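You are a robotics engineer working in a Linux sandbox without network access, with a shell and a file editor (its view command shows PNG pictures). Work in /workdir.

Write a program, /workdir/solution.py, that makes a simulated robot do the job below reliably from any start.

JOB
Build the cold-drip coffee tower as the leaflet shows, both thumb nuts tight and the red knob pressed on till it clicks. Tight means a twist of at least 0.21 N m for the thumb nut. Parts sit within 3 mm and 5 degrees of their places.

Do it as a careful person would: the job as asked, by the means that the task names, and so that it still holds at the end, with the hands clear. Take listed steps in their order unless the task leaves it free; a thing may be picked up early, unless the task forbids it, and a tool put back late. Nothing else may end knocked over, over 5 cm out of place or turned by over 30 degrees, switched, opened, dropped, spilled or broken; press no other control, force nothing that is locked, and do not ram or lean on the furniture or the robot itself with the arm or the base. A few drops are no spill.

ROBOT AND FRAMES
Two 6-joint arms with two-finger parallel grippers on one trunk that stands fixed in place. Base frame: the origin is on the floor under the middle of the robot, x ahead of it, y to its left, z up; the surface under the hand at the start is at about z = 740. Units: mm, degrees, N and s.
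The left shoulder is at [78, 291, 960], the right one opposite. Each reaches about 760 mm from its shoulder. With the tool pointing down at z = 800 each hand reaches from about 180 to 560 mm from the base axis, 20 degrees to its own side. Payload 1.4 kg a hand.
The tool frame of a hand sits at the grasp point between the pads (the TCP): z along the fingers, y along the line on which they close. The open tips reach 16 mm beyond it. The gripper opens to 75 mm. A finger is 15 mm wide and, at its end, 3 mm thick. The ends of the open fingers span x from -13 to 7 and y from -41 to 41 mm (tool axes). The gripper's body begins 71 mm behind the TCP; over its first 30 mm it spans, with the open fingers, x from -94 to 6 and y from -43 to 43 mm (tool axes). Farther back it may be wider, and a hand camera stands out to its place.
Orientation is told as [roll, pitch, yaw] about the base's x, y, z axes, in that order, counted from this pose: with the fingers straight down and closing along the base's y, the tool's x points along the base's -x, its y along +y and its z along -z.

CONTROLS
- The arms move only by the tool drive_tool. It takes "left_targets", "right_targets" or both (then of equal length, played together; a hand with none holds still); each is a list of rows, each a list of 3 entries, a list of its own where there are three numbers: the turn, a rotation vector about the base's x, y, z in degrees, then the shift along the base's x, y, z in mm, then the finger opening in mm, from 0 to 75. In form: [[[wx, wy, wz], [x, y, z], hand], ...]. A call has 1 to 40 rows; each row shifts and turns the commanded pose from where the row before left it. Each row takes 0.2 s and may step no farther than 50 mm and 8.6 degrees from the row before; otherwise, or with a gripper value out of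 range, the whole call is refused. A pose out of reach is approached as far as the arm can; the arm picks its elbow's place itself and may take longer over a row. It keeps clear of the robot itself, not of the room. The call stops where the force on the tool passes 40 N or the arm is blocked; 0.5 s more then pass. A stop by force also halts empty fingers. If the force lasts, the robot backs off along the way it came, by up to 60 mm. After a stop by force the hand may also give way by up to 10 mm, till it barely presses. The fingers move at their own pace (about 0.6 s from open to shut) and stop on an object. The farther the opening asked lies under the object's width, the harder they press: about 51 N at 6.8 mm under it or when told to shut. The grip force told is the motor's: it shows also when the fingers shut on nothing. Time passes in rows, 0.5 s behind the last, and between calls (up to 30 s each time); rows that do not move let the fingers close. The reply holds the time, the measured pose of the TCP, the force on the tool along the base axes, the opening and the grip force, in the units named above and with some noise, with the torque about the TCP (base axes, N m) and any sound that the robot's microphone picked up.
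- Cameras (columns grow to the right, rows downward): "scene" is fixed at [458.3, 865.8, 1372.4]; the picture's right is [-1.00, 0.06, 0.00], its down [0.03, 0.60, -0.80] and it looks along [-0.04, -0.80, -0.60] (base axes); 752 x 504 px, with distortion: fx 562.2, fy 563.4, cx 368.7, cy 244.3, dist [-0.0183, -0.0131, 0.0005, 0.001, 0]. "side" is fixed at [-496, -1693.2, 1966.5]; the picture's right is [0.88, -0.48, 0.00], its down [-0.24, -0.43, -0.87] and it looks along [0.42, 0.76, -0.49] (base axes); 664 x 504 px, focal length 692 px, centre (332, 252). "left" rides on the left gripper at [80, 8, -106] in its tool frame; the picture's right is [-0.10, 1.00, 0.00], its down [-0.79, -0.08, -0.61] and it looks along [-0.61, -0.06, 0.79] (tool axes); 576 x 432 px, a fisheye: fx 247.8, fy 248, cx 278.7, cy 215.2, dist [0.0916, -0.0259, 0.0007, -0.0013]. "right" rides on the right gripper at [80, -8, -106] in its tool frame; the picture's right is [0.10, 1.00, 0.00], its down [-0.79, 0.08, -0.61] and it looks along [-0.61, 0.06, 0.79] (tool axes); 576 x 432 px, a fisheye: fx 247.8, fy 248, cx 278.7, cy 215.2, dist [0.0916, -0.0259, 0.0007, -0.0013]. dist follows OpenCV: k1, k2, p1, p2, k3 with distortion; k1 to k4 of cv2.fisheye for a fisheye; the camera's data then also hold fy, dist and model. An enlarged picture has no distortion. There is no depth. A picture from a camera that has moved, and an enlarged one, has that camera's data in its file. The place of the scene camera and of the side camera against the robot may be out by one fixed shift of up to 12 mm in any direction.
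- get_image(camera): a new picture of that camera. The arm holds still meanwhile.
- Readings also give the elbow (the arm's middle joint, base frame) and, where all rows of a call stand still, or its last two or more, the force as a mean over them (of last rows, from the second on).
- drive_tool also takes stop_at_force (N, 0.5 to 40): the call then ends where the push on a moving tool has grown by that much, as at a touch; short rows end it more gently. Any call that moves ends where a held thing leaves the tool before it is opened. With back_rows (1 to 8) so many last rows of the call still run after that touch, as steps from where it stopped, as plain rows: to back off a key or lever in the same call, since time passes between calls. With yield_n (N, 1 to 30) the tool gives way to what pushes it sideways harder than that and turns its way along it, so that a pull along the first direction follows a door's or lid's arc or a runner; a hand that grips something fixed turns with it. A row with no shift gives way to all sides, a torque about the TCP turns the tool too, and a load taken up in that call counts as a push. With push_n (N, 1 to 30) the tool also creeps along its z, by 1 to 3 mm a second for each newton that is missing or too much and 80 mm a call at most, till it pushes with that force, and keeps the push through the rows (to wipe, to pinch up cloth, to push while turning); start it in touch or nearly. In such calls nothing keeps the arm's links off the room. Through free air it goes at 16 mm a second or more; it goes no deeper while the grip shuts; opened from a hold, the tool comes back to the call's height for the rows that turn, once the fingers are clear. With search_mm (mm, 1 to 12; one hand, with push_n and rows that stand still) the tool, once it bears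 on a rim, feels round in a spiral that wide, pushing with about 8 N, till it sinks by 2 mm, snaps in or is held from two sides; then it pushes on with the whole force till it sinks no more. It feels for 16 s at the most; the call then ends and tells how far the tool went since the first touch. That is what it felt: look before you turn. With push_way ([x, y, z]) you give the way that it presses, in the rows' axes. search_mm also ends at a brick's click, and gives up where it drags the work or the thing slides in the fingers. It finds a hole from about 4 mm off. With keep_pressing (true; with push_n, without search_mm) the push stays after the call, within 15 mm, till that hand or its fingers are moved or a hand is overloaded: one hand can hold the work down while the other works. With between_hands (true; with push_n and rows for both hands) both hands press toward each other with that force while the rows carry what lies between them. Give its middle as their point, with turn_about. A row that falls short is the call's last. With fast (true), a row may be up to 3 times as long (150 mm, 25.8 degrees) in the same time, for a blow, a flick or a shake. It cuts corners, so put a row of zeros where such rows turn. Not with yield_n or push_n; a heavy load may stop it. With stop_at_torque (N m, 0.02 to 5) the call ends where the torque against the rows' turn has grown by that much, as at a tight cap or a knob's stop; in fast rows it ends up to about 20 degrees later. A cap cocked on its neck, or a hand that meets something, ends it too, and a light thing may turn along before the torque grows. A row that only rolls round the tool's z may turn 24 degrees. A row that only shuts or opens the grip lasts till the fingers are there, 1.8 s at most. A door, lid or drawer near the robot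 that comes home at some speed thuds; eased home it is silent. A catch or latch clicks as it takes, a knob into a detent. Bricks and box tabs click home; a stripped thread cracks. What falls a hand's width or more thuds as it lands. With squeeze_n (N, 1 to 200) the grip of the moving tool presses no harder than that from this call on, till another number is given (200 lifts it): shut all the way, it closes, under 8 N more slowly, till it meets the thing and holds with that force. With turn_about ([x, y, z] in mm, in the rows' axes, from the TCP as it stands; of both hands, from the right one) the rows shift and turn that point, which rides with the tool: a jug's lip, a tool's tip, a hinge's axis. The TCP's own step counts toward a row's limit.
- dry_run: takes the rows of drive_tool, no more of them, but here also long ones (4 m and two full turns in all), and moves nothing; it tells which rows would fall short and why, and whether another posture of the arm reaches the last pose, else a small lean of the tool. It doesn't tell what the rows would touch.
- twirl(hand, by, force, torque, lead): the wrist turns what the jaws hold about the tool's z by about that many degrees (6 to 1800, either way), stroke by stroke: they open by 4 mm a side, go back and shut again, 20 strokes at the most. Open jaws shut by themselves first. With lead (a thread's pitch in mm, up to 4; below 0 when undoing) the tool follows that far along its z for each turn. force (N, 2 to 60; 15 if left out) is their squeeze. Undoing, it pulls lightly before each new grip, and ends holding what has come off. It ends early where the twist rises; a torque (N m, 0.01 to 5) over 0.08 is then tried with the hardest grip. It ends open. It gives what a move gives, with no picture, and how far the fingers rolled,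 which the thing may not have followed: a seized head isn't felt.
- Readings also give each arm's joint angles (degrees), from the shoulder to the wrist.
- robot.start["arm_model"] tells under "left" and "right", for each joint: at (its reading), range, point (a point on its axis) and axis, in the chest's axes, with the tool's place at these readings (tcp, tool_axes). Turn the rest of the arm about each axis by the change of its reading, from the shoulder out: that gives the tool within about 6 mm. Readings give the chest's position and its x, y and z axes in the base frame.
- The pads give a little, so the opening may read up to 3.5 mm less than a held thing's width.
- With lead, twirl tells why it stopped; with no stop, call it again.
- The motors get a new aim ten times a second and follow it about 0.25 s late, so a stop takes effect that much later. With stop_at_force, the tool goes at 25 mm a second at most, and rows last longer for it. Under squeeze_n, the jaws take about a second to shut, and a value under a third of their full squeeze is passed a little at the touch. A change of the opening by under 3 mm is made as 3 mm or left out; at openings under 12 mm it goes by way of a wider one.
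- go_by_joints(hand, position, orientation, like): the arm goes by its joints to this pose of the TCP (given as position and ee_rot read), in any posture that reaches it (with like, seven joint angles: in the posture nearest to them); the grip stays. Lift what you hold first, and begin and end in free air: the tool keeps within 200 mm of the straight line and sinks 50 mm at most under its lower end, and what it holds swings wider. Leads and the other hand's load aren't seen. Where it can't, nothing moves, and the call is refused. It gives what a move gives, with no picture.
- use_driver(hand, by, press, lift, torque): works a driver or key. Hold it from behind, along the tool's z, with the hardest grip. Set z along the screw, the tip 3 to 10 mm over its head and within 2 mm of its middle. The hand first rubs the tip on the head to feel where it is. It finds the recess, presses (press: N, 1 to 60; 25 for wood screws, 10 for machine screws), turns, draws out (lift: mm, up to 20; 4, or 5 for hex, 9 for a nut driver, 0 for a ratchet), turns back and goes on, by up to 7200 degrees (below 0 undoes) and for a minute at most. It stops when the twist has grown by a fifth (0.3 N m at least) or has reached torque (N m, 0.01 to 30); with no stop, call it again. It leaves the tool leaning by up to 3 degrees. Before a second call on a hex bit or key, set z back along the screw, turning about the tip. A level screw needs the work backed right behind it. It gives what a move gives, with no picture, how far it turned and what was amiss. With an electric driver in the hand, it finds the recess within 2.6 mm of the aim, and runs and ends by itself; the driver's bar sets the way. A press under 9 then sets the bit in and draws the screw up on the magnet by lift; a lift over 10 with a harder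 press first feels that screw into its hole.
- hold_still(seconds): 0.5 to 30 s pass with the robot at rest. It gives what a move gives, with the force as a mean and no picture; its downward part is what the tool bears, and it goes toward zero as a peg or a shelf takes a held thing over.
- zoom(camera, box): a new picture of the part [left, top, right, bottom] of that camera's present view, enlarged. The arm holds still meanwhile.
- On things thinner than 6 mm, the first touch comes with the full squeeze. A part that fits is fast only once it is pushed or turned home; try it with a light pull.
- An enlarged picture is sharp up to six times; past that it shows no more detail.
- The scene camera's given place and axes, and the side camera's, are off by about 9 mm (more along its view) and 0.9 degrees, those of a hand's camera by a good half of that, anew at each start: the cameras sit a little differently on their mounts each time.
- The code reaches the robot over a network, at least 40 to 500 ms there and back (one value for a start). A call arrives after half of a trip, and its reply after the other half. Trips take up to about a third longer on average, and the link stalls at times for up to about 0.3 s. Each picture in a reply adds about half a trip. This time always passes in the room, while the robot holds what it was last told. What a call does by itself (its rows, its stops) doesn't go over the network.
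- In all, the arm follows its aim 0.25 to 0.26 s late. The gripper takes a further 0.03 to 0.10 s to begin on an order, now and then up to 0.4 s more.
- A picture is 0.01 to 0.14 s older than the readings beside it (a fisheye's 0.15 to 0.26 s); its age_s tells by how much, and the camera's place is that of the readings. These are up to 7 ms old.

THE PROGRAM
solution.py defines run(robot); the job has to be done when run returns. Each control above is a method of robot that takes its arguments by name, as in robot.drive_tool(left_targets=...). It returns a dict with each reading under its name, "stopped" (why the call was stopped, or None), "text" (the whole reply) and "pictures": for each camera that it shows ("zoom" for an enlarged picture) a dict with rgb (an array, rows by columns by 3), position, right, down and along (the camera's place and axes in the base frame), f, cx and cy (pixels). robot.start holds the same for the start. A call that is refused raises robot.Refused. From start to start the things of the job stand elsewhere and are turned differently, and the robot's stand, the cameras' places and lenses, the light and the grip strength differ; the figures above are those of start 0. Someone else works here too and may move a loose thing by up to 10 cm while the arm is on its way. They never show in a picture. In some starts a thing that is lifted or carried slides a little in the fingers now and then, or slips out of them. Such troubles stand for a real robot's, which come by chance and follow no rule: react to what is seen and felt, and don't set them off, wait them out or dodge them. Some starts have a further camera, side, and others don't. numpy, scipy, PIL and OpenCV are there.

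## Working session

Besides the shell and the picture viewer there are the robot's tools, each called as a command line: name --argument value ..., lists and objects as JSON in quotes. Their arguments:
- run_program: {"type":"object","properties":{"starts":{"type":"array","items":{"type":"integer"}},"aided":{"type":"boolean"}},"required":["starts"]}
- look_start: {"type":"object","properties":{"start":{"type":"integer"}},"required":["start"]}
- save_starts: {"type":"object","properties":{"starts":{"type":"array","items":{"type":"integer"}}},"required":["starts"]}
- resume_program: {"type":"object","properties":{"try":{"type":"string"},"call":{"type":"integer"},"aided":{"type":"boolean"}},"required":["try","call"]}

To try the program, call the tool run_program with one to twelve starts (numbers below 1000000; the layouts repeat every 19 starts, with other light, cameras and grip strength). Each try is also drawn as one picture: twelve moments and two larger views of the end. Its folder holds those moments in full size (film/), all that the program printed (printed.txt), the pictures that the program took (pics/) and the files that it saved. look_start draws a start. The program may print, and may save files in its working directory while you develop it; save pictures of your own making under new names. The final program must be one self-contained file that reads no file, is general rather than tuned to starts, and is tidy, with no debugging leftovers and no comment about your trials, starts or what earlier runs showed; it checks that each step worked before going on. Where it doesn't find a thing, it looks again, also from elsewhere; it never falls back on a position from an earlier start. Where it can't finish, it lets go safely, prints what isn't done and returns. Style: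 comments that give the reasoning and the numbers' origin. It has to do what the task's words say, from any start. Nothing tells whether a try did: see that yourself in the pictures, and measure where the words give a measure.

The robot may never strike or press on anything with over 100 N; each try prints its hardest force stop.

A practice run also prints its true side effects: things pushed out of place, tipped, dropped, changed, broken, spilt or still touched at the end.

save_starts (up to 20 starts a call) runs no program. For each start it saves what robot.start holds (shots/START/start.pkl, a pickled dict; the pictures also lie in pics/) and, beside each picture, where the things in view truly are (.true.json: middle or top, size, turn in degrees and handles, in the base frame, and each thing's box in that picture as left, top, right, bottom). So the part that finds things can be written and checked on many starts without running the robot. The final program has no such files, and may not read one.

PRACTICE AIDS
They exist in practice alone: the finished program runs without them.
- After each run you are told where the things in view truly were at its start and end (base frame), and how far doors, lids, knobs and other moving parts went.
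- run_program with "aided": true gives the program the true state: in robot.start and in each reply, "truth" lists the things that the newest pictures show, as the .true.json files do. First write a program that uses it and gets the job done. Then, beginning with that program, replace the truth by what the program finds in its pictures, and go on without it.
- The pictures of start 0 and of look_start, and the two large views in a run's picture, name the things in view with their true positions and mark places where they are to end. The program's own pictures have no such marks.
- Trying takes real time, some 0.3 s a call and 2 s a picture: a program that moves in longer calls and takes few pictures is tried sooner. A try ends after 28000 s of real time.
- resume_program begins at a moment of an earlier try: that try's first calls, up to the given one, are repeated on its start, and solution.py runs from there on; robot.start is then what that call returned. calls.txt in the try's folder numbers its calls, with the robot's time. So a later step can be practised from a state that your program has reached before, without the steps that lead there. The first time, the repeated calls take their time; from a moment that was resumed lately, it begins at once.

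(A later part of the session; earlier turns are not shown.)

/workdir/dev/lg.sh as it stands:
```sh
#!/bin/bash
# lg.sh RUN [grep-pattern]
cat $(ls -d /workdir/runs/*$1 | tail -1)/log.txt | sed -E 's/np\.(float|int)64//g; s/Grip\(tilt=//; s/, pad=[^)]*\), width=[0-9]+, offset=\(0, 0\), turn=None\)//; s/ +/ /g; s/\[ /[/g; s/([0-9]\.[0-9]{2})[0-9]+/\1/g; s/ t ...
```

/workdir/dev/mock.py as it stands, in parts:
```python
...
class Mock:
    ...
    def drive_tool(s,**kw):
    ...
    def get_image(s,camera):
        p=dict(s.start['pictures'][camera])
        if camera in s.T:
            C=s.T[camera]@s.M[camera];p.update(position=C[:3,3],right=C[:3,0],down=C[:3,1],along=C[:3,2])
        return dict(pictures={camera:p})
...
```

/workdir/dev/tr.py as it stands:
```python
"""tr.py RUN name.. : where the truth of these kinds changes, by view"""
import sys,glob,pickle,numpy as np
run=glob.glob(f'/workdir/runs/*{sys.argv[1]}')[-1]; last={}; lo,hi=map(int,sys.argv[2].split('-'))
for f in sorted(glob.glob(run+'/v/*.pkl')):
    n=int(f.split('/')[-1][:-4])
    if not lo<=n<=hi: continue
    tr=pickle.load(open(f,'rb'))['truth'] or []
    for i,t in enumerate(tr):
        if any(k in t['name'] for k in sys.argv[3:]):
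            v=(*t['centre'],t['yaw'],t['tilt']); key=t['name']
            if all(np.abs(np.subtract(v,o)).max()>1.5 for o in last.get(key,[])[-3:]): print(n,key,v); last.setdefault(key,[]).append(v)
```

```bash
cd /workdir; cat dev/src/60_room.py
```

```text
# ---------------------------------------------------------------------------
# Keeping clear. The controller guards only the robot itself, so every move is
# checked against the things on the table.
# ---------------------------------------------------------------------------

class Room:
    """What one arm has to keep clear of, as things stand now."""

    def __init__(self, arm, ignore=(), alone=False):
        self.arm, cell = arm, arm.cell
        self.hulls = cell.fixtures
        things = [body for body in cell.things() if body not in ignore and body.parent is not arm]
        balls = [body.balls() for body in things] + [np.array([(0, 0, 0, 0)])]
        if not alone:
            balls.append(cell.other(arm).balls())
        self.balls = np.vstack(balls)

    def clearance(self, T, opening=None, load=None):
        """The least gap between the arm at T and anything else; load gives balls in tool axes."""
        opening = self.arm.opening if opening is None else opening
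        links = self.arm.chain.balls(self.arm.chain.angles(T)[0])
        near = carry_balls(inverse(T), np.vstack([self.balls, links[:4]]))
        near = near[np.linalg.norm(near[:, :3] - (0, 0, -50), axis=1) < 220 + near[:, 3]]
        gaps = [hand_gap(opening, near), ball_gap(links[2:], self.balls)]
        own = hand_balls(opening)
        if load is not None:
            gaps.append(ball_gap(load, near))
            own = np.vstack([own, load])
        own = np.vstack([carry_balls(T, own), links[5:]])
        gaps += [(hull.distance(own[:, :3]) - own[:, 3]).min() for hull in self.hulls]
        return min(*gaps, (own[:, 2] - own[:, 3]).min() - TABLE)

    def rate(self, poses, opening=None, load=None):
        """The least clearance over these poses, or minus infinity if the arm cannot reach one."""
        if any(self.arm.leeway(self.arm.solve(T)) < 4 for T in poses):
            return -np.inf
        return min(self.clearance(T, opening, load) for T in poses)

    def route(self, goal, margin):
        """Joint angles from here to the goal's, found on a road map that is checked only where used."""
        arm = self.arm
        load = arm.held.balls(arm.held.relative()) if arm.held else None
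        ends = np.array([arm.angles, goal])
        weight = np.array([6, 5, 5, 4, 3, 2])       # about the mm that a degree of each joint moves the hand

        def spare(angles):
            """Clearance beyond what is asked, which is less than the margin only near a tight end."""
            away = np.maximum(np.linalg.norm((ends - angles) * weight, axis=1) - 100, 0)
            asked = np.min(tight + 0.2 * away, initial=margin)
            return self.clearance(arm.tool(angles), load=load) - asked

        def free(a, b):
            count = int(np.linalg.norm((b - a) * weight) / (0.8 * margin)) + 2
            return all(spare(angles) > 0 for angles in chance.permutation(np.linspace(a, b, count)))

        tight = np.array([self.clearance(arm.tool(angles), load=load) - 1.5 for angles in ends])
        chance = arm.cell.chance
        nodes, checked = list(ends), {}
        lifts = [arm.solve(shifted(T, way * length)) for T in map(arm.tool, ends)
                 for way in (np.array([0, 0, 1]), -T[:3, 2]) for length in (40, 90, 160, 230)]
        for count in (0, 0, 60, 200):
            guesses = [ends[0] + chance.random() * (ends[1] - ends[0]) + chance.normal((0, -12, 0, 0, 0, 0), 20)
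                       for _ in range(count)] or lifts * bool(checked)
            nodes += [angles for angles in guesses if arm.leeway(angles) > 4 and spare(angles) > 0]
            cost = cdist(np.array(nodes) * weight, np.array(nodes) * weight) + 40
            for _ in range(80):
                for (i, j), passable in checked.items():
                    cost[i, j] = cost[j, i] = cost[i, j] if passable else np.inf
                length, before = dijkstra(cost, indices=1, return_predecessors=True)
                if np.isinf(length[0]):
                    break
                way = [0]
                while way[-1] != 1:
                    way.append(before[way[-1]])
                for i, j in itertools.pairwise(way):
                    if (i, j) not in checked:
                        checked[i, j] = free(nodes[i], nodes[j])
                    if not checked[i, j]:
                        break
                else:
                    return [nodes[i] for i in way]
        return None


def ball_gap(these, those):
    return (cdist(these[:, :3], those[:, :3]) - these[:, 3:] - those[:, 3]).min(initial=60)


# ---------------------------------------------------------------------------
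# The robot as a whole
# ---------------------------------------------------------------------------

class Cell:
    """The robot with its cameras, and what is known of the things round it."""

    def __init__(self, robot):
        self.robot, self.belief = robot, Belief()
        self.arms = [Arm(self, "left"), Arm(self, "right")]
        self.bounds = self.site = None
        self.sounds, self.chance = [], np.random.default_rng(0)
        self.bodies = {name: Body(self.belief, name) for name in ("leaflet", "rack", "base", *STEPS)}
        # The robot's platform, mast and arm columns, with the 20 mm that its controller keeps from them.
        self.fixtures = [Hull(rectangle(-120, 180, -450, 450, 700, 870)), Hull(rectangle(-100, 0, -50, 50, 850, 1600))]
        self.fixtures += [Hull(np.vstack([ring(65, z) for z in (850, 1020)]) + (60, y, 0)) for y in (-300, 300)]

    def other(self, arm):
        return self.arms[arm is self.arms[0]]

    def things(self):
        """The bodies whose place is known."""
        return [body for body in self.bodies.values() if not body.lost]

    def rename(self, body, name):
        """Swap the names of two equal parts."""
        twin = self.bodies[name]
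        twin.name, body.name = body.name, name
        self.bodies.update({twin.name: twin, name: body})

    def tower(self):
        """The base and the parts that are on it."""
        return [body for body in self.things() if body.root() is self.bodies["base"]]

    def on_top(self, points, margin=0):
        """Which points (x, y) lie on this job's part of the work top, by a margin."""
        near, foot, right, left = self.bounds
        x, y = points[..., 0], points[..., 1]
        far = np.where(y > left - 520 + margin, foot + 195, foot)
        return np.min([x - near, far - x, y - right, left - y], axis=0) > margin

    def call(self, control, **arguments):
        try:
            reply = getattr(self.robot, control)(**arguments)
        except self.robot.Refused as refusal:
            raise Trouble(f"{control} was refused: {refusal}") from refusal
        self.sounds.append(str(reply.get("heard", "")))
        return reply

    def drive(self, paths, rest=2, **options):
        """Take arms along lists of read poses. The wrist needs two still rows to come to rest."""
        count = max(map(len, paths.values())) + rest
        for first in range(0, count, 40):
            steps = range(first, min(first + 40, count))
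            targets = {arm.side + "_targets": arm.rows([path[min(i, len(path) - 1)] for i in steps])
                       for arm, path in paths.items()}
            reply = self.call("drive_tool", **targets, **options)
            for arm in self.arms:
                arm.note(reply)
            if reply["stopped"]:
                for arm in paths:
                    arm.trust()
                break
        for arm in self.arms:
            if arm.held and not arm.holds():
                body, arm.held = arm.held, None
                log('SLIP', body.name, body.pose()[:3, 3], arm.width)
                body.lose()
                raise Trouble(f"the {body.kind} slipped out of the fingers")
        return reply

    def travel(self, arm, T, margin=18):
        """Take the arm to T round everything in the way. Returns False if there is no such way.

        The tool trails its aim and cuts corners by about a third of a row, so rows are twice the margin.
        """
        route = Room(arm).route(arm.solve(T), margin)
        if route is None:
            return False
        arm.trust()
        path, last = [arm.aim], arm.chain.tool(route[-1])
        for a, b in itertools.pairwise(route):
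            fine = [arm.chain.tool(angles) for angles in np.linspace(a, b, int(np.abs(b - a).max()) + 2)]
            for here, following in itertools.pairwise(fine):
                # Rows are short near both ends, where things are close and the tool must not swing out.
                pace = np.clip(min(gap(end, following)[0] for end in (path[0], last)) / 100, 0.35, 1)
                if (np.array(gap(path[-1], following)) > (min(36 * pace, 2 * margin), min(7.5, margin / 2))).any():
                    path.append(here)
            path.append(fine[-1])
        reply = self.drive({arm: path[1:]}, rest=3)
        if reply["stopped"]:
            raise Trouble(f"the {arm.side} arm was stopped on its way: {reply['stopped']}")
        return True

    def picture(self, arm, box=None):
        """A new view by the arm's camera: its whole picture, or a part of it enlarged."""
        if box is None:
            picture = self.call("get_image", camera=arm.side)["pictures"][arm.side]
        else:
            picture = self.call("zoom", camera=arm.side, box=box)["pictures"]["zoom"]
        arm.note_pose(camera_pose(picture) @ inverse(arm.camera.rest))
        return View(arm.camera, picture, {each: each.read for each in self.arms})

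    def closeup(self, arm, points):
        box = arm.camera.box(points)
        return self.picture(arm, box) if box else None

    def recall(self, reads):
        """Think of the arms as standing where they did for an earlier view."""
        for arm, read in reads.items():
            arm.note_pose(read)

    def hidden(self, points, eye, owner, but=None, fingers=True):
        """Which points something hides from the owner's camera. Solids are swollen, as their places are unsure."""
        solids = [(body.shape, body.pose(), 0.8) for body in self.things() if body is not but
                  and balls_hide(np.r_[body.middle(), body.shape.extent][None], points, eye).any()]
        solids.append((self.fixtures[0], np.eye(4), -10))
        hidden = np.zeros(len(points), bool)
        for arm in self.arms:
            T, foreign = arm.pose(), arm is not owner
            if (foreign or fingers) and balls_hide(np.r_[carry(T, (-20, 0, -80)), 150][None], points, eye).any():
                solids += [(hull, T @ pose((0, y, 0)), 1 + 2 * foreign) for hull, y in hand_solids(arm.width, foreign)]
            if foreign:
                hidden |= balls_hide(arm.chain.balls(arm.chain.angles(T)[0]), points, eye)
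        for solid, T, swell in solids:
            back = inverse(T)
            hidden |= solid.hides(carry(back, points), carry(back, eye), swell)
        return hidden

    def compare(self, view, body, riders=()):
        """Fit the body in the view, as one piece with its riders. Returns None if too little can show there."""
        def seen(mean):
            return inverse(view.camera.pose(mean)) @ body.pose(mean)

        self.recall(view.reads)
        T, owner, eye = seen(self.belief.mean), view.camera.parent, view.camera.pose()[:3, 3]
        step = np.clip(5 * np.linalg.norm(T[:3, 3]) / view.lens.focal[0], 1, 4)     # points about 5 pixels apart
        edges = []
        for part in (body, *riders):
            points, ways = part.shape.edges(carry(inverse(part.pose()), eye), step)
            rest = inverse(body.pose()) @ part.pose()
            keep = view.lens.shows(carry(T @ rest, points))
            if keep.any() and part is not owner.fingers:
                keep[keep] = ~self.hidden(carry(part.pose(), points[keep]), eye, owner, part)
            edges.append((carry(rest, points), ways @ rest[:3, :3].T, keep))
        points, ways, keep = map(np.concatenate, zip(*edges))
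        if keep.sum() < 15:
            return None
        slopes = self.belief.slopes(seen, np.union1d(view.camera.slots(), body.slots()))
        return Fit(*view.fit(T, slopes @ self.belief.cov @ slopes.T, points[keep], ways[keep]), slopes, keep.mean(), keep.sum())

    def measure(self, view, body, least=0.6, most=5.0, riders=()):
        """Let the belief take the body's fit in the view, if that is good and credible."""
        fit = self.compare(view, body, riders) if view else None
        if fit is None or fit.quality < least or fit.surprise > most:
            return False
        self.belief.update(fit.slopes, fit.information, fit.pull)
        return True


def balls_hide(balls, points, eye):
    way = eye - points
    toward = balls[:, None, :3] - points
    share = np.clip((toward * way).sum(axis=2) / (way * way).sum(axis=1), 0, 1)
    return (np.linalg.norm(toward - share[..., None] * way, axis=2) < balls[:, 3:]).any(axis=0)
```

```bash
cd /workdir; cat dev/src/72_looking.py; sed -n '/^class Belief/,$p' dev/src/30_chain.py
```

```text
# ---------------------------------------------------------------------------
# Getting about, and looking
# ---------------------------------------------------------------------------

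def park(arm):
    """Take the arm high up on its own side."""
    for margin in (18, 8):
        for x, y, z in ((290, 400, 1040), (260, 450, 1050), (380, 420, 1060), (300, 300, 1100)):
            place = np.array([x, arm.sign * y, z])
            T = pose(place, attitude(arm.bearing(place), 30))
            if gap(arm.pose(), T)[0] < 30 or (Room(arm).rate([T]) > 15 and arm.cell.travel(arm, T, margin)):
                return


def bring(arm, T, *later):
    """Take the arm to T, slowly if the way is narrow. The other arm makes way for that, and for the later poses."""
    other = arm.cell.other(arm)
    if min(ball_gap(arm.balls(each), other.balls()) for each in (T, *later)) < 15:
        park(other)
    if not arm.cell.travel(arm, T):
        park(other)
        if not any(arm.cell.travel(arm, T, margin) for margin in (18, 10, 5)):
            raise Trouble(f"the {arm.side} arm finds no way")


def watch(arm, points, busy=(), first=None, distances=(210, 280, 360), dips=(12, 28, 45)):
    """Take the arm to where its camera has a clear view of the points. Returns whether it got there.

    The other hand will pass through the busy poses. A camera tells little along its line of sight,
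    so if a first one looks from a given place, this one should look across that line.
    """
    cell, target = arm.cell, points.mean(axis=0)
    worker, room = cell.other(arm), Room(arm)
    room.balls = np.vstack([room.balls] + [worker.balls(T) for T in busy])
    poses = [arm.vantage(target, arm.bearing(target) + turn, dip, distance)
             for turn in range(-60, 61, 15) for dip in dips for distance in distances]
    here, options = arm.pose(), []
    for T in [here] * bool(busy) + poses:
        camera = T @ arm.camera.relative()
        eye, angles = camera[:3, 3], arm.solve(T)
        # The fingers fill the view from 30 degrees off the tool's z on.
        local = (target - eye) @ T[:3, :3]
        if arm.leeway(angles) > 6 and -0.5 < local[0] / local[2] < 0.1 and abs(local[1]) < 0.4 * local[2]:
            across = 0 if first is None else np.sqrt(1.001 - (unit((target - first)[:2]) @ unit((target - eye)[:2])) ** 2)
            score = 5 * across - np.linalg.norm(target - eye) / 70 - abs(angles[4]) / 60 + 0.7 * (T is here)
            options.append((score + 10 * (1 - cell.hidden(points, eye, arm, fingers=False).mean()), T))
    options = (T for _, T in sorted(options, key=lambda option: -option[0]) if room.clearance(T) > 14)
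    options = list(itertools.islice(options, 4))
    return any(T is here or cell.travel(arm, T, margin) for margin in (18, 9) for T in options)


def look(cell, points, **ranges):
    """An enlarged view of the points by the nearer hand, or else by the other; None if neither gets one."""
    for arm in sorted(cell.arms, key=lambda arm: -arm.sign * points[:, 1].mean()):
        park(cell.other(arm))
        if watch(arm, points, **ranges):
            return cell.closeup(arm, points)
    return None


def confirm(arm, body, doubt=3):
    """Measure afresh a thing that the hand is close to. Returns False if it is not about there."""
    cell = arm.cell
    view = cell.closeup(arm, body.bounds(15))
    for shift in (doubt, 10):
        body.root().doubt(shift, shift / 2)
        if cell.measure(view, body, least=0.6):
            return True
    return False


def measure_held(view, body, doubt):
    """Measure a held part. Carrying lets it slide in the fingers by some millimetres and degrees at times."""
    for shift in (doubt, 5, 10):
        body.doubt_grip(shift, 1.5 * shift)
        if body.parent.cell.measure(view, body, least=0.5):
            return True
    return False


def grounds(cell, body, view, centre, reach, pitch):
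    """A grid of the points round the centre on which the body could rest in sight: on the top, or on a slab."""
    line = np.arange(-reach, reach + 1, pitch)
    grid = centre[:2] + np.stack(np.meshgrid(line, line), axis=-1).reshape(-1, 2)
    others = [other for other in cell.things() if other is not body and other.kind != "leaflet"]
    free = cell.on_top(grid, -5) & np.all([other.distance(grid) > 0 for other in others if not other.shape.slab], axis=0)
    layers = [(free, TABLE)] + [(free & (other.distance(grid) == 0), other.pose()[2, 3] + other.shape.slab[2])
                                for other in others if other.shape.slab]
    points = np.vstack([np.pad(grid[mask], ((0, 0), (0, 1)), constant_values=z) for mask, z in layers])
    camera, tops = view.camera.pose(), points + (0, 0, min(body.shape.height, 2 * body.shape.radius) - 1)
    shown = view.lens.shows(carry(inverse(camera), points), 12)
    return points[shown & ~cell.hidden(tops, camera[:3, 3], view.camera.parent, body)]


def blank_known(cell, view):
    """Wipe from the view the edges within 4 mm of those of the known things, which could pass for a lost one."""
    for body in cell.things():
        T = inverse(view.camera.pose()) @ body.pose()
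        points = carry(T, body.shape.edges(inverse(T)[:3, 3], 3)[0])
        for point in points[view.lens.shows(points)]:
            radius = int(4 * view.lens.focal[0] / np.linalg.norm(point))
            cv2.circle(view.field, view.lens.pixels(point).astype(int), radius, (0, 0), -1)


def sightings(cell, body, view, centre, reach, pitch, count=1):
    """For each way in which the body can rest, its few likeliest poses near the centre: as score and pose, best first.

    The score is the agreement of its edges with the picture's, times the likeness of its colour.
    """
    shape, (_, rings, colour, spread) = body.shape, SIGNS[body.kind]
    back, wood, places = inverse(view.camera.pose()), wood_tint(view), grounds(cell, body, view, centre, reach, pitch)
    if wood is None or len(places) == 0:
        return []
    origins, tints = carry(back, places).astype(np.float32)[:, None], tint(view.image) - wood
    blur = 0.7 * pitch * view.lens.focal[0] / np.linalg.norm(carry(back, centre))
    marks = np.vstack([ring(*each, count=8) for each in rings])

    def drawn(T, points):
        return view.lens.pixels(origins + (carry(T, points) @ back[:3, :3].T).astype(np.float32))

    def rate(T):
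        seen = back @ shifted(T, (*centre[:2], TABLE))
        points, ways = shape.edges(inverse(seen)[:3, 3], 3 + shape.extent / 10)
        scores = np.maximum(view.agreement(drawn(T, points), view.draw(seen, points, ways)[1], blur), 0).mean(axis=1)
        # Light falls differently on a fallen part, so its colour may stray farther than the signs allow.
        scores *= likeness(sample(tints, drawn(T, marks)).mean(axis=1), colour, 1.5 * np.array(spread))
        if body.kind == "valve":        # only its black tip tells which way round it lies
            foot, top = sample(tints, drawn(T, [(0, 0, 6), (0, 0, 92)]))[..., 0].T
            scores *= 1 + np.clip(top - foot, -0.3, 0.3)
        return scores

    found = []
    for lean in shape.leans:
        span = 180 if shape.slab or body.kind in ("long", "short") else 360
        yaws = np.arange(0, span, min(100 * pitch / shape.extent, 15)) if lean % 180 or shape.slab else (0,)
        poses = [upright(0, 0, yaw, 0) @ shape.resting(lean) for yaw in yaws]
        scores = np.array([rate(T) for T in poses])
        for _ in range(count):
            turn, place = np.unravel_index(scores.argmax(), scores.shape)
            found.append((scores[turn, place], shifted(poses[turn], places[place])))
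            scores[:, np.linalg.norm((places - places[place])[:, :2], axis=1) < 30] = 0
    return sorted(found, key=lambda each: -each[0])


def suppose(body, T, shift):
    """Put the body at a sighting. One that has fallen may lie against something."""
    body.put(None, T, np.zeros(6))
    body.doubt(shift, *((2 * shift, 1, 2) if body.fallen() else (shift, 0.3, 0.3)))


def examine(cell, body, T):
    """Look at a sighting from close by and from two sides, and put the body there if it fits both views."""
    suppose(body, T, 3)
    centre, points, views, poses, eye = body.middle(), body.bounds(25), [], [], None
    for _ in range(2):
        view = look(cell, points, first=eye, distances=(230, 280, 340), dips=(32, 45))
        if view:
            eye = view.camera.pose()[:3, 3]
            poses += [T for score, T in sightings(cell, body, view, centre, 30, 1.5) if score > 0.15]
            views.append(view)
    checkpoint(cell, 'examine', (body, views, centre))  # dev

    def rating(T):
        """Of two poses that both fit, the one that explains more edges is the true one."""
        suppose(body, T, 2.5)
        fits = [cell.compare(view, body) for view in views]
        log('examine', body.name, T[:3, 3], round(lean_of(T)), [fit and (round(fit.quality, 2), fit.count, round(fit.share, 1), round(fit.surprise, 1)) for fit in fits])
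        if all(fit and fit.share > 0.4 and fit.surprise < 4 for fit in fits):
            return sum(fit.count * (fit.quality - 0.6) for fit in fits)
        return 0

    reads = {arm: arm.read for arm in cell.arms}
    best, T = max(((rating(T), T) for T in poses), key=lambda each: each[0], default=(0, T))
    suppose(body, T, 2.5)
    seen = best > 0 and all(cell.measure(view, body, least=0.55) for view in views)
    cell.recall(reads)
    if not seen:
        body.lose()
    return seen


def seek(cell, body):
    """Look for a lost thing round its last known place, from two sides, and then all over the top.

    Clear sightings are examined at once, and faint ones when nothing better has turned up.
    """
    last, pending, tried = body.pose()[:2, 3], [], []
    spots = [np.array([x, y]) for x in (290, 480, 650) for y in (-490, -300, -100, 100, 300, 490)]
    spots = sorted((spot for spot in spots if cell.on_top(spot, -90)), key=lambda spot: np.linalg.norm(spot - last))
    for count, spot in enumerate([last, last, *spots]):
        centre = np.r_[spot, TABLE + body.shape.height / 2]
        view = look(cell, ring(140, 0) + centre, distances=(330, 400), dips=(45, 55) if count % 2 else (60, 70))
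        checkpoint(cell, 'seek', (body, view, centre))  # dev
        if view:
            blank_known(cell, view)
            pending = sorted(pending + sightings(cell, body, view, centre, 130, 3, 2), key=lambda each: -each[0])
        least = 0.12 if count in (1, len(spots) + 1) else 0.22
        for score, T in pending[:4 * (count + 1)]:
            middle = carry(T, (0, 0, body.shape.height / 2))
            if score > least and all(np.linalg.norm((middle - place)[:2]) > 22 for place in tried):
                log('sighting', body.name, T[:3, 3], round(lean_of(T)), round(score, 2))
                tried.append(middle)
                if examine(cell, body, T):
                    log('found', body.name, body.middle(), round(lean_of(body.pose())))
                    return
    raise Trouble(f"the {body.kind} is not to be found")
class Belief:
    """One Gaussian over every unknown: the errors of arms and cameras, and the parts' places."""

    def __init__(self):
        self.mean, self.cov = np.zeros(0), np.zeros((0, 0))

    def add(self, sigma):
        slot = len(self.mean) + np.arange(len(sigma))
        self.mean, self.cov = np.pad(self.mean, (0, len(slot))), np.pad(self.cov, (0, len(slot)))
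        self.loosen(slot, sigma)
        return slot

    def loosen(self, slot, sigma):
        self.cov[slot, slot] += np.square(sigma)

    def fade(self, slot, keep, sigma):
        """Keep only a share of what is known about these unknowns; sigma is their natural spread."""
        keep = np.broadcast_to(keep, len(slot))
        self.mean[slot] *= keep
        self.cov[slot] *= keep[:, None]
        self.cov[:, slot] *= keep
        self.loosen(slot, np.sqrt(1 - keep ** 2) * sigma)

    def slopes(self, function, slots):
        """How the pose function(mean) moves, in its own axes, with each unknown."""
        centre, slopes = function(self.mean), np.zeros((6, len(self.mean)))
        for i in slots:
            mean = self.mean.copy()
            mean[i] += 0.01
            slopes[:, i] = twist_between(centre, function(mean)) / 0.01
        return slopes

    def update(self, slopes, information, pull):
        """Kalman update with a measurement of a pose, in information form."""
        cross = self.cov @ slopes.T
        gain = cross @ np.linalg.inv(np.eye(6) + information @ slopes @ cross)
        self.mean += gain @ pull
        self.cov -= gain @ information @ cross.T
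        self.cov = (self.cov + self.cov.T) / 2


class Frame:
    """A pose under estimation: a nominal pose on a parent, corrected by six unknowns."""

    def __init__(self, belief):
        self.belief, self.slot = belief, belief.add(np.ones(6))
        self.parent = self.rest = None

    def put(self, parent, rest, sigma):
        self.parent, self.rest = parent, rest
        self.belief.fade(self.slot, 0.0, np.array(sigma))

    def relative(self, mean=None):
        return nudged(self.rest, (self.belief.mean if mean is None else mean)[self.slot])

    def pose(self, mean=None):
        return self.parent.pose(mean) @ self.relative(mean) if self.parent else self.relative(mean)

    def slots(self):
        return np.r_[self.slot, self.parent.slots()] if self.parent else self.slot


class Body(Frame):
    """A thing that rests on the table (no parent), in a hand or on the tower."""

    def __init__(self, belief, name):
        super().__init__(belief)
        self.name, self.kind = name, name.split()[0]
        self.shape, self.rest, self.lost = SHAPES[self.kind], upright(450, 0), True

    def put(self, parent, rest, sigma):
        super().put(parent, rest, sigma)
        self.lost = False

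    def lose(self):
        """The thing is no longer where it was; that place is kept only as the first one to look at."""
        self.put(None, self.pose(), np.zeros(6))
        self.lost = True

    def root(self):
        """What the thing ultimately rides on: a thing that rests on the table (itself, maybe), or an arm."""
        return self.parent.root() if isinstance(self.parent, Body) else self.parent or self

    def fallen(self):
        return self.parent is None and lean_of(self.pose()) > 45

    def footing(self):
        """The level frame on which the thing rests. Its x runs along a lying thing."""
        T = self.pose()
        if not self.fallen():
            return T
        R = rot((0, 0, np.degrees(np.arctan2(T[1, 2], T[0, 2]))))
        return pose(T[:3, 3] - R @ self.shape.resting(lean_of(T))[:3, 3], R)

    def balls(self, T=None):
        return carry_balls(self.pose() if T is None else T, self.shape.balls)

    def middle(self):
        return carry(self.pose(), (0, 0, self.shape.height / 2))

    def distance(self, points):
        """How far points of the table (x, y) lie outside its footprint."""
        if self.shape.slab:
            return slab_distance(self.shape.slab, self.pose(), points)
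        length = self.shape.height * np.sin(np.radians(lean_of(self.pose())))
        return slab_distance((length, 0), self.footing(), points) - self.shape.radius

    def doubt(self, shift, turn, rise=0.0, tip=0.0):
        """The thing may have slid or turned on what it rests on; or it may rest higher, or tipped."""
        spread = np.kron(np.eye(2), self.pose()[:3, :3].T) * (shift, shift, rise, tip, tip, turn)
        self.belief.cov[np.ix_(self.slot, self.slot)] += spread @ spread.T

    def doubt_grip(self, shift, turn):
        """The thing may have slid in the plane of the pads that hold it, or swung between them."""
        hand = inverse(self.relative())
        along, across, deep = hand[:3, :3].T
        swing = np.r_[np.cross(carry(hand, self.parent.grip.pad), np.radians(across)), across]
        for twist in (np.r_[shift * along, 0, 0, 0], np.r_[shift * deep, 0, 0, 0], turn * swing):
            self.belief.cov[np.ix_(self.slot, self.slot)] += np.outer(twist, twist)

    def bounds(self, margin):
        """Points round the thing, for a camera to frame."""
        heights = (-margin, self.shape.height + margin)
        if self.shape.slab:
            x, y = np.divide(self.shape.slab[:2], 2) + margin
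            return carry(self.pose(), rectangle(-x, x, -y, y, *heights))
        return carry(self.pose(), np.vstack([ring(self.shape.radius + margin, z) for z in heights]))
```

```bash
cd /workdir; for r in 0 25 28; do echo == $r; L=$(grep -n "sticks on its way" runs/032_start$r/log.txt | head -1 | cut -d: -f1); W=150 dev/lg.sh 032_start$r | sed -n "1,$((L+22))p" | grep -E "inspect|down|lowered|seated|TROUBLE|plan|closed|STOP|stop" | tail -16; done
```

```text
== 0
[192 r614] inspect [2.19 -0.23 -3.07] lean 0.6 yaw -38.4
[193 r624] STOPPED drive_tool stopped in row 37 (left hand): the force on the tool changed by as much as was asked; the commanded pose now lies on the
[193 r624] lowered [5.58 -11.76 42.26] [-4.1, 3.5, 4.9]
[194 r626] STOPPED drive_tool stopped in row 3 (left hand): the force on the tool changed by as much as was asked; the commanded pose now lies on the 
[194 r626] lowered [6.19 -11.94 42.69] [-4.0, 4.7, 1.7]
[195 r628] STOPPED drive_tool stopped in row 4 (left hand): the force on the tool changed by as much as was asked; the commanded pose now lies on the 
[195 r628] lowered [6.44 -12.12 41.98] [-5.0, 6.8, 7.1]
[196 r629] STOPPED drive_tool stopped in row 3 (left hand): the force on the tool changed by as much as was asked; the commanded pose now lies on the 
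[196 r629] lowered [6.92 -12.17 42.1 ] [-7.0, 7.8, 6.8]
[196 r629] TROUBLE fitting the long sticks on its way down
[200 r646] inspect [5.1 5.59 10.28] lean 1.4 yaw -53.9
[200 r646] TROUBLE fitting the long has slid in the fingers
[201 r647] TROUBLE long 1 the long has slid in the fingers truth [([252.0, 38.0, 808.0], -154.0, 0), ([286.0, -81.0, 1032.0], -131.0, 1)] base [([268.
[206 r660] set down at [417.91 120.61 739.13] 0.90
[209 r664] plan long 1 17.5 left (68, tip=73, (-30), (-105))
[220 r675] closed 16.3 [-1.16 -0.96 0.19 0.19 -0.72 -0.55]
== 25
[162 r376] inspect [1.06 -0.43 -2.21] lean 0.2 yaw -47.5
[163 r380] STOPPED drive_tool stopped in row 16 (left hand): the force on the tool changed by as much as was asked; the commanded pose now lies on the
[163 r380] lowered [24.24 -42.12 198.39] [0.2, 0.8, -0.5]
[164 r387] STOPPED drive_tool stopped in row 25 (left hand): the force on the tool changed by as much as was asked; the commanded pose now lies on the
[164 r387] lowered [22.24 -43.84 120.59] [0.0, -0.7, -0.6]
[165 r390] STOPPED drive_tool stopped in row 11 (left hand): the force on the tool changed by as much as was asked; the commanded pose now lies on the
[165 r390] lowered [26.8 -49.67 116.21] [-0.1, -0.5, -1.3]
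[166 r397] lowered [10.13 -16.89 23.77] [2.0, -3.4, 2.1]
[166 r397] TROUBLE fitting the long sticks on its way down
[169 r412] inspect [7.42 -7.62 -0.12] lean 1.2 yaw -47.4
[173 r417] inspect [-1.68 2.7 0.5 ] lean 0.7 yaw -47.2
[177 r423] inspect [-0.24 1.83 3.37] lean 0.2 yaw -47.0
[183 r430] down [-0.34 -0.08 -4.49] [0.6, 0.7, 0.4]
[185 r432] inspect [0.82 0.43 -4.01] lean 1.0 yaw -46.8
[187 r445] lowered [0.82 1.44 1.99] [0.0, 0.3, 0.2]
[188 r446] seated [0.7 1.5 -0.91] [-0.4, 0.3, 0.1]
== 28
[171 r400] inspect [1.72 5.76 18.05] lean 0.5 yaw -47.2
[175 r405] inspect [-0.85 1.13 0.44] lean 0.7 yaw -47.2
[179 r411] down [0.65 -0.57 -2.53] [-2.2, 2.8, -0.5]
[181 r414] inspect [0.67 -1.01 -2.67] lean 1.0 yaw -47.1
[182 r419] STOPPED drive_tool stopped in row 14 (left hand): the force on the tool changed by as much as was asked; the commanded pose now lies on the
[182 r419] lowered [5.84 -21.47 168.15] [-2.6, 3.6, 1.0]
[183 r422] STOPPED drive_tool stopped in row 3 (left hand): the force on the tool changed by as much as was asked; the commanded pose now lies on the 
[183 r422] lowered [4.84 -20.85 168.26] [-2.9, 2.7, -0.4]
[184 r424] STOPPED drive_tool stopped in row 3 (left hand): the force on the tool changed by as much as was asked; the commanded pose now lies on the 
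[184 r424] lowered [5.45 -20.9 168.5 ] [-2.6, 2.6, -0.4]
[185 r426] STOPPED drive_tool stopped in row 4 (left hand): the force on the tool changed by as much as was asked; the commanded pose now lies on the 
[185 r426] lowered [4.68 -21.59 168.28] [-2.2, 3.1, -0.8]
[185 r426] TROUBLE fitting the long sticks on its way down
[188 r433] inspect [1.98 -2.77 13.32] lean 2.4 yaw -64.4
[192 r439] inspect [-0.07 4.71 2.18] lean 0.4 yaw -63.9
[196 r444] inspect [0.36 -0.56 5.59] lean 0.1 yaw -64.0
```

```bash
cd /workdir; for r in 0 25 28; do echo == $r; L=$(grep -n "sticks on its way" runs/032_start$r/log.txt | head -1 | cut -d: -f1); W=140 dev/lg.sh 032_start$r | sed -n "1,$((L+2))p" | grep -E "inspect|down|centre|v [0-9]" | tail -13; done; python3 dev/tr.py 032_start25 48-70 base long 2>&1 | cut -c1-120 | tail; python3 dev/tr.py 032_start28 48-80 base long 2>&1 | cut -c1-120 | tail
```

```text
== 0
[184 r602] v 76 L long 1 ok q0.98 s1.5 n127 d[-0. -1. 0.5] [0.1 0.1 0. ]
[184 r602] inspect [2.3 3.35 18.93] lean 0.3 yaw -37.3
[187 r605] v 77 R base ok q0.88 s0.7 n169 d[-0.3 0.5 0.2] [0. 0. -0.1]
[187 r605] v 77 R long 1 ok q0.96 s1.5 n116 d[-1.2 -0.1 -1.1] [-0. 0. 0.2]
[188 r607] inspect [0.65 0.52 2.39] lean 0.2 yaw -38.5
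[189 r608] centre [-0.22 0.42 1.99]
[190 r610] down [-0.21 -0.82 -2.81] [-1.6, 2.7, 3.3]
[191 r612] v 79 R base ok q0.88 s0.6 n172 d[-0.3 0.5 0.3] [-0. -0. -0.2]
[191 r612] v 79 R long 1 ok q0.95 s1.4 n118 d[-1.1 0.6 -0.1] [0. 0.1 0.1]
[192 r614] inspect [2.19 -0.23 -3.07] lean 0.6 yaw -38.4
[196 r629] TROUBLE fitting the long sticks on its way down
[199 r644] v 81 R base ok q0.78 s2.8 n183 d[-15.2 19.3 -0.2] [-0.3 0.3 14.2]
[199 r644] v 81 R long 1 ok q0.99 s1.3 n110 d[-3.9 -8.6 -3.5] [-3.3 1.4 0.1]
== 25
[154 r367] v 66 R long 1 ok q0.99 s0.6 n113 d[-0.2 0.2 0. ] [-0.1 0.1 0. ]
[155 r368] inspect [1.52 -0.43 4.33] lean 0.6 yaw -47.3
[156 r369] centre [0.25 -0.49 3.96]
[157 r370] centre [0.63 -0.36 3.96]
[158 r371] centre [0.55 0.04 2.64]
[159 r372] centre [-0.43 -0.15 2.22]
[160 r374] down [-0.06 -0.36 -3.21] [-0.5, -0.1, 0.8]
[161 r375] v 68 R base ok q0.94 s0.3 n188 d[0. -0.1 0.2] [-0. -0. 0.]
[161 r375] v 68 R long 1 ok q0.99 s0.7 n118 d[-0.2 0.2 0.6] [0.1 0. 0. ]
[162 r376] inspect [1.06 -0.43 -2.21] lean 0.2 yaw -47.5
[166 r397] TROUBLE fitting the long sticks on its way down
[168 r411] v 70 R base ok q0.94 s0.7 n187 d[0.9 11.1 -0. ] [0. 0. -0.1]
[168 r411] v 70 R long 1 ok q0.99 s0.5 n115 d[-0.5 -2.6 -0.6] [-2.2 0.4 0. ]
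== 28
[175 r405] inspect [-0.85 1.13 0.44] lean 0.7 yaw -47.2
[176 r407] centre [-0.83 0.9 1.4 ]
[177 r408] centre [-0.42 0.29 1.5 ]
[178 r409] centre [-0.34 0.03 2.4 ]
[179 r411] down [0.65 -0.57 -2.53] [-2.2, 2.8, -0.5]
[180 r413] v 72 R base ok q0.89 s0.3 n181 d[-0.2 -0. 0. ] [0. 0. 0.]
[180 r413] v 72 R long 1 ok q0.99 s0.5 n113 d[-0.4 -0.1 -0.3] [-0.1 0. 0.1]
[181 r414] v 73 L base ok q0.94 s0.4 n26 d[0.4 -0. -0. ] [0. -0. 0.]
[181 r414] v 73 L long 1 ok q0.96 s0.8 n111 d[0.1 0.2 0. ] [0.1 -0. 0. ]
[181 r414] inspect [0.67 -1.01 -2.67] lean 1.0 yaw -47.1
[185 r426] TROUBLE fitting the long sticks on its way down
[187 r432] v 74 R base BAD q0.12 s2.8 n181 d[-2.1 0.7 -0.9] [0.1 0.1 -0.1]
[187 r432] v 74 R base BAD q0.51 s6.0 n181 d[-1.3 20.6 -0. ] [-0. 0. 6.4]
56 long spacer (288.0, -51.0, 1034.0, -128.0, 0)
58 long spacer (282.0, -53.0, 1016.0, -130.0, 1)
59 long spacer (291.0, 71.0, 808.0, -139.0, 0)
60 long spacer (284.0, -58.0, 1013.0, -130.0, 0)
62 long spacer (283.0, -57.0, 1019.0, -130.0, 1)
64 long spacer (283.0, -56.0, 1014.0, -130.0, 0)
65 long spacer (291.0, 71.0, 808.0, -139.0, 0)
70 dripper base (278.0, 11.0, 852.0, 87.0, 0)
70 long spacer (281.0, 72.0, 808.0, -140.0, 0)
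70 long spacer (283.0, -59.0, 1013.0, -128.0, 1)
70 long spacer (284.0, -65.0, 1015.0, -131.0, 1)
72 long spacer (286.0, -67.0, 1012.0, -131.0, 1)
73 long spacer (277.0, 58.0, 808.0, -162.0, 0)
74 dripper base (263.0, -19.0, 852.0, -70.0, 0)
74 long spacer (242.0, 39.0, 808.0, -145.0, 0)
74 long spacer (287.0, -79.0, 1027.0, -129.0, 2)
76 long spacer (284.0, -73.0, 1017.0, -128.0, 0)
78 long spacer (285.0, -78.0, 1019.0, -128.0, 0)
79 long spacer (242.0, 39.0, 808.0, -145.0, 0)
80 long spacer (285.0, -79.0, 1011.0, -128.0, 1)
```

```bash
cd /workdir; grep -E "^\[16[3-6] " runs/032_start25/log.txt | cut -c1-420; grep "plan long" runs/032_start{0,20,21,25,28,29,31}/log.txt | sed -E 's/np\.(float|int)64//g; s/, pad.*None\)//' | cut -c1-140; cat dev/hooks.py | head -70; sed -n '/^class Chain/,/^class Belief/p' dev/src/30_chain.py
```

```text
[163 t268 r380] STOPPED drive_tool stopped in row 16 (left hand): the force on the tool changed by as much as was asked; the commanded pose now lies on the row's line, as far along as the tool got
[163 t268 r380] lowered [ 24.24 -42.12 198.39] [0.2, 0.8, -0.5]
[164 t274 r387] STOPPED drive_tool stopped in row 25 (left hand): the force on the tool changed by as much as was asked; the commanded pose now lies on the row's line, as far along as the tool got
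[164 t274 r387] lowered [ 22.24 -43.84 120.59] [0.0, -0.7, -0.6]
[165 t276 r390] STOPPED drive_tool stopped in row 11 (left hand): the force on the tool changed by as much as was asked; the commanded pose now lies on the row's line, as far along as the tool got
[165 t276 r390] lowered [ 26.8  -49.67 116.21] [-0.1, -0.5, -1.3]
[166 t282 r397] lowered [ 10.13 -16.89  23.77] [2.0, -3.4, 2.1]
[166 t282 r397] TROUBLE fitting the long sticks on its way down
runs/032_start0/log.txt:[106 t185 r452] plan long 2 18.4 left (Grip(tilt=68, tip=73, (0), (-90))
runs/032_start0/log.txt:[125 t226 r488] plan long 2 17.3 left (Grip(tilt=68, tip=73, (0), (-90))
runs/032_start0/log.txt:[168 t294 r563] plan long 1 20.5 left (Grip(tilt=68, tip=73, (0), (-60))
runs/032_start0/log.txt:[209 t378 r664] plan long 1 17.5 left (Grip(tilt=68, tip=73, (-30), (-105))
runs/032_start20/log.txt:[83 t149 r314] plan long 2 18.3 left (Grip(tilt=68, tip=73, (-15), (-90))
runs/032_start20/log.txt:[123 t221 r391] plan long 1 20.4 left (Grip(tilt=68, tip=73, (-15), (-60))
runs/032_start21/log.txt:[59 t98 r234] plan long 2 17.6 left (Grip(tilt=68, tip=73, (0), (-90))
runs/032_start21/log.txt:[95 t174 r300] plan long 1 19.1 left (Grip(tilt=68, tip=73, (15), (-60))
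runs/032_start25/log.txt:[81 t136 r235] plan long 2 18.4 left (Grip(tilt=68, tip=73, (0), (-75))
runs/032_start25/log.txt:[114 t196 r299] plan long 1 18.5 left (Grip(tilt=68, tip=73, (0), (-60))
runs/032_start28/log.txt:[115 t199 r299] plan long 2 17.7 left (Grip(tilt=68, tip=73, (0), (-90))
runs/032_start28/log.txt:[154 t266 r366] plan long 1 20.0 left (Grip(tilt=68, tip=73, (-15), (-60))
runs/032_start28/log.txt:[237 t403 r532] plan long 1 18.1 left (Grip(tilt=68, tip=73, (-45), (-90))
runs/032_start29/log.txt:[76 t119 r255] plan long 2 18.3 left (Grip(tilt=68, tip=73, (15), (-90))
runs/032_start29/log.txt:[128 t203 r343] plan long 1 20.7 left (Grip(tilt=68, tip=73, (15), (-60))
runs/032_start29/log.txt:[155 t264 r397] plan long 1 19.8 left (Grip(tilt=68, tip=73, (-30), (-60))
runs/032_start31/log.txt:[132 t218 r484] plan long 2 18.2 left (Grip(tilt=68, tip=73, (0), (-90))
runs/032_start31/log.txt:[149 t253 r512] plan long 2 18.2 left (Grip(tilt=68, tip=73, (0), (-90))
runs/032_start31/log.txt:[261 t383 r684] plan long 1 20.1 left (Grip(tilt=68, tip=73, (0), (-60))
"""dev-only instrumentation"""
import lib, pickle, os, time, json, builtins
from lib import *
np.set_printoptions(precision=2,suppress=True,linewidth=200)
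G=dict(n=0,calls=0,t=0,truth=None,views=[],save=True,t0=time.time(),raw=False)
class Wrap:
    def __init__(s,robot): s._r=robot; s.start=robot.start; s.Refused=robot.Refused; G['truth']=robot.start.get('truth')
    def __getattr__(s,k):
        f=getattr(s._r,k)
        def g(**kw):
            r=f(**kw); G['calls']+=1; G['t']=r.get('t',G['t']); G['last']=r
            if r.get('truth'): G['truth']=r['truth']
            if r.get('stopped'): log('STOPPED',k,r['stopped'])
            for key in r:
                if 'sound' in key or 'hear' in key:
                    if r[key]: log('SOUND',key,r[key])
            if 'short' in r.get('text','') and k=='drive_tool': log('SHORT',r['text'][-300:])
            return r
        return g
def log(*a):
    with open("log.txt","a") as f: builtins.print(f"[{G['calls']} t{G['t']:.0f} r{time.time()-G['t0']:.0f}]",*a,file=f)
lib.log=log; lib.G=G
_vi=View.__init__
def vi(s,camera,picture,reads):
    _vi(s,camera,picture,reads); flush(); s.picture=picture; G['n']+=1; s.n=G['n']; s.marks=[]; s.notes=[]; G['view']=s; s.call=G['calls']
View.__init__=vi
def flush():
    v=G.pop('view',None)
    if v is None or not G['save']: return
    os.makedirs('v',exist_ok=True)
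    im=(255*(v.picture['rgb']/255.)**.7).astype(np.uint8)
    for px,col in v.marks:
        for u,c in zip(px,col):
            if np.abs(u).max()<3000: cv2.circle(im,(int(u[0]*8),int(u[1]*8)),6,c,-1,cv2.LINE_AA,3)
    if v.camera.parent: im=im[::-1,::-1].copy()
    for i,t in enumerate([f'{v.n} c{v.call} {v.camera.parent.side}']+v.notes): cv2.putText(im,t,(4,16+16*i),0,.5,(255,255,0),1,cv2.LINE_AA)
    cv2.imwrite(f'v/{v.n:03d}.jpg',im[:,:,::-1],[1,88])
    if G['raw'] and hasattr(v,'snap'): pickle.dump(dict(picture=v.picture,**v.snap),open(f'v/{v.n:03d}.pkl','wb'))
def snap(v,cell):
    v.snap=dict(camera=v.camera.parent.side,pose=v.camera.pose(),mount=v.camera.relative(),rest=v.camera.rest,truth=G['truth'],
            bodies={n:b.pose() for n,b in cell.bodies.items() if not b.lost},arms={a.side:(a.pose(),a.read,a.width) for a in cell.arms},tag=G.get('tag'))
_fit=View.fit
def fit(s,T,cov,points,ways,*a,**k):
    f=_fit(s,T,cov,points,ways,*a,**k)
    tw=np.linalg.solve(f[0]+np.linalg.inv(cov+1e-6*np.eye(6)),f[1])
    px,n,sl=s.draw(nudged(T,tw),points,ways); off,sure=s.nearest_edges(px,n,1.)
    s.marks.append((px,[(0,255,0) if w>.5 else (255,0,255) for w in sure])); G['tw']=tw; G['np']=len(points); G['rms']=np.sqrt((sure*off**2).sum()/(sure.sum()+1e-6)); G['fit']=f
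    return f
View.fit=fit
_m=Cell.measure
def measure(s,view,body,*a,**k):
    G['cell']=s; G['fit']=None
    r=_m(s,view,body,*a,**k)
    f=G['fit']
    if view and G['raw']: snap(view,s)
    if f is not None:
        t=f"{getattr(body,'name','fingers')} {'ok' if r else 'BAD'} q{f[2]:.2f} s{f[3]:.1f} n{G['np']} d{G['tw'][:3].round(1)} {G['tw'][3:].round(1)}"
        view.notes.append(t)
        if G.get('verbose',1): log('  v',view.n,view.camera.parent.side[0].upper(),t)
    return r
Cell.measure=measure
NAMES={'dripper base':'base','long spacer':'long','short spacer':'short','walnut shelf':'shelf','coffee carafe':'carafe','filter cup':'cup','mesh filter':'mesh','shower disc':'disc','seat collar':'collar','water reservoir':'reservoir','valve rod':'valve','reservoir lid':'lid','thumb nut':'nut','red knob':'knob'}
def truth_bodies(truth):
    out={}
    for t in truth:
        k=NAMES.get(t['name'])
        if k is None: continue
        n=k if k not in('long','short','shelf','nut') else f"{k} {1+sum(x.split()[0]==k for x in out)}"
        out[n]=t
    return out
class Chain:
    """Closed-form kinematics of one arm, set up from robot.start["arm_model"].

    Its six angles are: swivel about the vertical, three pitches (shoulder, elbow, wrist)
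    and the wrist's sideways bend and roll. Each differs from a joint reading only by a
    sign and a constant.
    """

    def __init__(self, model, chest):
        joints = [0, 1, 3, 4, 5, 6]     # the third of the seven readings is a dummy
        points, axes = np.array(model["point"])[joints] + chest, np.array(model["axis"])[joints]
        tool = pose(np.add(model["tcp"], chest), frame(*model["tool_axes"]))
        wrist = points[5] + axes[5] * ((points[4] - points[5]) @ axes[5])   # the last two axes meet here
        self.foot = np.r_[points[0, :2], points[1, 2]]
        self.shoulder = np.linalg.norm(points[1] - self.foot)
        self.links = np.linalg.norm(np.diff([*points[1:4], wrist], axis=0), axis=1)
        self.wrist = carry(inverse(tool), wrist)
        self.start = tool
        sense = np.sign([axes[0, 2], 1, 1, 1, axes[4] @ np.cross(axes[3], tool[:3, 2]), axes[5] @ tool[:3, 2]])
        ranges = np.array(model["range"])[joints] - np.array(model["at"])[joints, None]
        self.low, self.high = np.sort(self.angles(tool)[0][:, None] + sense[:, None] * ranges, axis=1).T

    def angles(self, T):
        """The angles for a tool pose, and by how many mm the arm could stretch farther."""
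        wrist = carry(T, self.wrist) - self.foot
        swivel = np.degrees(np.arctan2(wrist[1], wrist[0]))
        R = rot((0, 0, -swivel)) @ T[:3, :3]
        pitch = np.arctan2(R[0, 2], R[2, 2]) % (2 * np.pi)
        upper, fore, last = self.links
        out = np.hypot(wrist[0], wrist[1]) - self.shoulder - last * np.sin(pitch)
        up = wrist[2] - last * np.cos(pitch)
        elbow = np.arccos(np.clip((out ** 2 + up ** 2 - upper ** 2 - fore ** 2) / (2 * upper * fore), -1, 1))
        shoulder = np.arctan2(out, up) - np.arctan2(fore * np.sin(elbow), upper + fore * np.cos(elbow))
        rest = [shoulder, elbow, pitch - shoulder - elbow, -np.arcsin(R[1, 2]), np.arctan2(R[1, 0], R[1, 1])]
        return np.r_[swivel, np.degrees(rest)], upper + fore - np.hypot(out, up)

    def joints(self, angles):
        """The places of shoulder, elbow, wrist pitch joint and wrist centre."""
        swivel, pitches = np.radians(angles[0]), np.radians(np.cumsum(angles[1:4]))
        out = self.shoulder + np.cumsum(np.r_[0, self.links * np.sin(pitches)])
        up = np.cumsum(np.r_[0, self.links * np.cos(pitches)])
        return self.foot + np.c_[out * np.cos(swivel), out * np.sin(swivel), up]

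    def tool(self, angles):
        R = (rot((0, 0, angles[0])) @ rot((0, angles[1:4].sum(), 0))
             @ rot((angles[4], 0, 0)) @ rot((0, 0, angles[5])))
        return pose(self.joints(angles)[3] - R @ self.wrist, R)

    def balls(self, angles):
        """Balls that cover the links and the wrist's side motor."""
        shoulder, elbow, pitch, wrist = self.joints(angles)
        side = rot((0, 0, angles[0])) @ rot((0, angles[1:4].sum(), 0)) @ (-1, 0, 0)
        centres = [*np.linspace(shoulder, elbow, 5), *np.linspace(elbow, pitch, 6)[1:],
                   wrist + 55 * side, pitch + 40 * side, wrist]
        return np.c_[centres, [50, 40, 40, 40, 55, 45, 40, 40, 40, 45, 42, 35, 36]]


class Belief:
```

```bash
cd /workdir; cat dev/sol_run.py; sed -n '70,140p' dev/hooks.py | cut -c1-220; cat > solution.py <<'E'
import numpy as np
from PIL import Image
def run(robot):
    s=robot.start
    print({k:s[k] for k in ('left_position','left_ee_rot','left_grip_width','left_joint angles')})
    for i in range(10):
        r=robot.drive_tool(left_targets=[[[0,0,0],[0,0,-5],0]]*2+[[[0,0,0],[0,0,0],0]]*1,stop_at_force=14)
        print(i,r['left_position'],r['left_ee_rot'],r['left_contact_force'],r['left_joint angles'],r['stopped'])
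        if i in (0,3,6,9): Image.fromarray(robot.get_image(camera='right')['pictures']['right']['rgb']).save(f'x{i}.png')
        if r['stopped']: break
E
```

```text
import sys; sys.path.insert(0,'/workdir/dev')
from hooks import *
def run(robot):
    dev_run(robot,raw=True)
    return out
def put_truth(cell,only=None,sig=1.0):
    for n,t in truth_bodies(G['truth']).items():
        if only and n not in only: continue
        b=cell.bodies[n]; c=t['centre']; z=TABLE+(10 if b.kind in('long','short','valve') else 0)
        b.put(None,upright(c[0],c[1],t['yaw'],z),[sig,sig,.2,.1,.1,sig])
def truth_errors(cell,truth):
    """per body: distance to nearest truth of its kind after a best rigid alignment"""
    P=[];Q=[];N=[]
    for b in cell.things():
        c=[t for t in truth if NAMES.get(t['name'])==b.kind]
        if c:
            p=b.middle(); t=min(c,key=lambda t:np.linalg.norm(p-t['centre'])); P.append(p[:2]);Q.append(t['centre'][:2]);N.append(b.name)
    P,Q=np.array(P),np.array(Q,float); k=np.linalg.norm(P-Q,axis=1)<35
    a,b=P[k]-P[k].mean(0),Q[k]-Q[k].mean(0); th=np.degrees(np.arctan2((a[:,0]*b[:,1]-a[:,1]*b[:,0]).sum(),(a*b).sum()))
    E=np.linalg.norm((P-P[k].mean(0))@rot((0,0,th))[:2,:2].T+Q[k].mean(0)-Q,axis=1)
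    return f'shift{(Q[k]-P[k]).mean(0).round(1)} turn{th:.1f} '+' '.join(f'{n}:{e:.1f}' for n,e in zip(N,E))
def tinfo(kind):
    return [(t['centre'],t['yaw'],t['tilt']) for t in (G['truth'] or []) if NAMES.get(t['name'])==kind]
def checkpoint(cell,tag,extra=None):
    if tag in('seek','examine'):
        if not G['save']: return
        extra=(*extra,G['truth'])
    flush(); os.makedirs('cp',exist_ok=True); r=cell.robot; cell.robot=None
    try: pickle.dump((cell,tag,extra,G['calls'],G['n']),open(f"cp/{G['calls']:04d}.{tag if tag in('seek','examine') else 'pkl'}",'wb'))
    finally: cell.robot=r
    if tag not in('seek','examine'): log('CP',tag)
lib.checkpoint=checkpoint
def resume(robot,path):
    cell,tag,extra,G['calls'],G['n']=pickle.load(open(path,'rb')); cell.robot=robot; G['cell']=cell
    for b in cell.bodies.values(): b.shape=SHAPES[b.kind]
    return cell,tag,extra
def dev_steps(cell,names,tries=1):
    import traceback
    for name in names:
        for i in range(tries):
            checkpoint(cell,name)
            try:
                if name=='base':
                    if not at_site(cell): move_base(cell)
                else: mount(cell,name)
                log('DONE',name,cell.bodies[name].middle(),'truth',tinfo(name.split()[0]),'base',tinfo('base')); break
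            except Trouble as e:
                log('TROUBLE',name,e)
                if i==tries-1 or any(a.held for a in cell.arms): checkpoint(cell,'trouble'); return

def dev_run(robot,raw=False,cpfile=None,steps=None):
    """the real run(), with truth in the log"""
    robot=Wrap(robot); G['verbose']=0; G['raw']=raw
    _log=log
    def lg(*a):
        if a and a[0] in('DONE','SLIP','TROUBLE','found'):
            k=str(a[1]).split()[0]; a=a+('truth',tinfo(k),'base',tinfo('base'))
            G['verbose']=1
        _log(*a)
        if a and a[0]=='DONE' and G.get('truth') and G.get('cell'):
            c=G['cell']; off=[]
            for b in c.things():
                t=[x for x in G['truth'] if NAMES.get(x['name'])==b.kind]
                if t and b.kind!='nut':
                    d=min(np.linalg.norm(b.middle()-x['centre']) for x in t)
                    if d>25: off.append((b.name,round(d)))
            tl=[(x['name'],x['tilt']) for x in G['truth'] if x['tilt']>3]
            if off or tl: _log('STALE',off,tl)
    lib.log=lg
    try:
        if cpfile:
            cell,tag,_=resume(robot,cpfile); G['verbose']=1; names=list(STEPS)
            for n in (steps or names[names.index(tag):]): carry_out(cell,n); lg('DONE',n)
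        else: lib.run(robot)
    finally:
```

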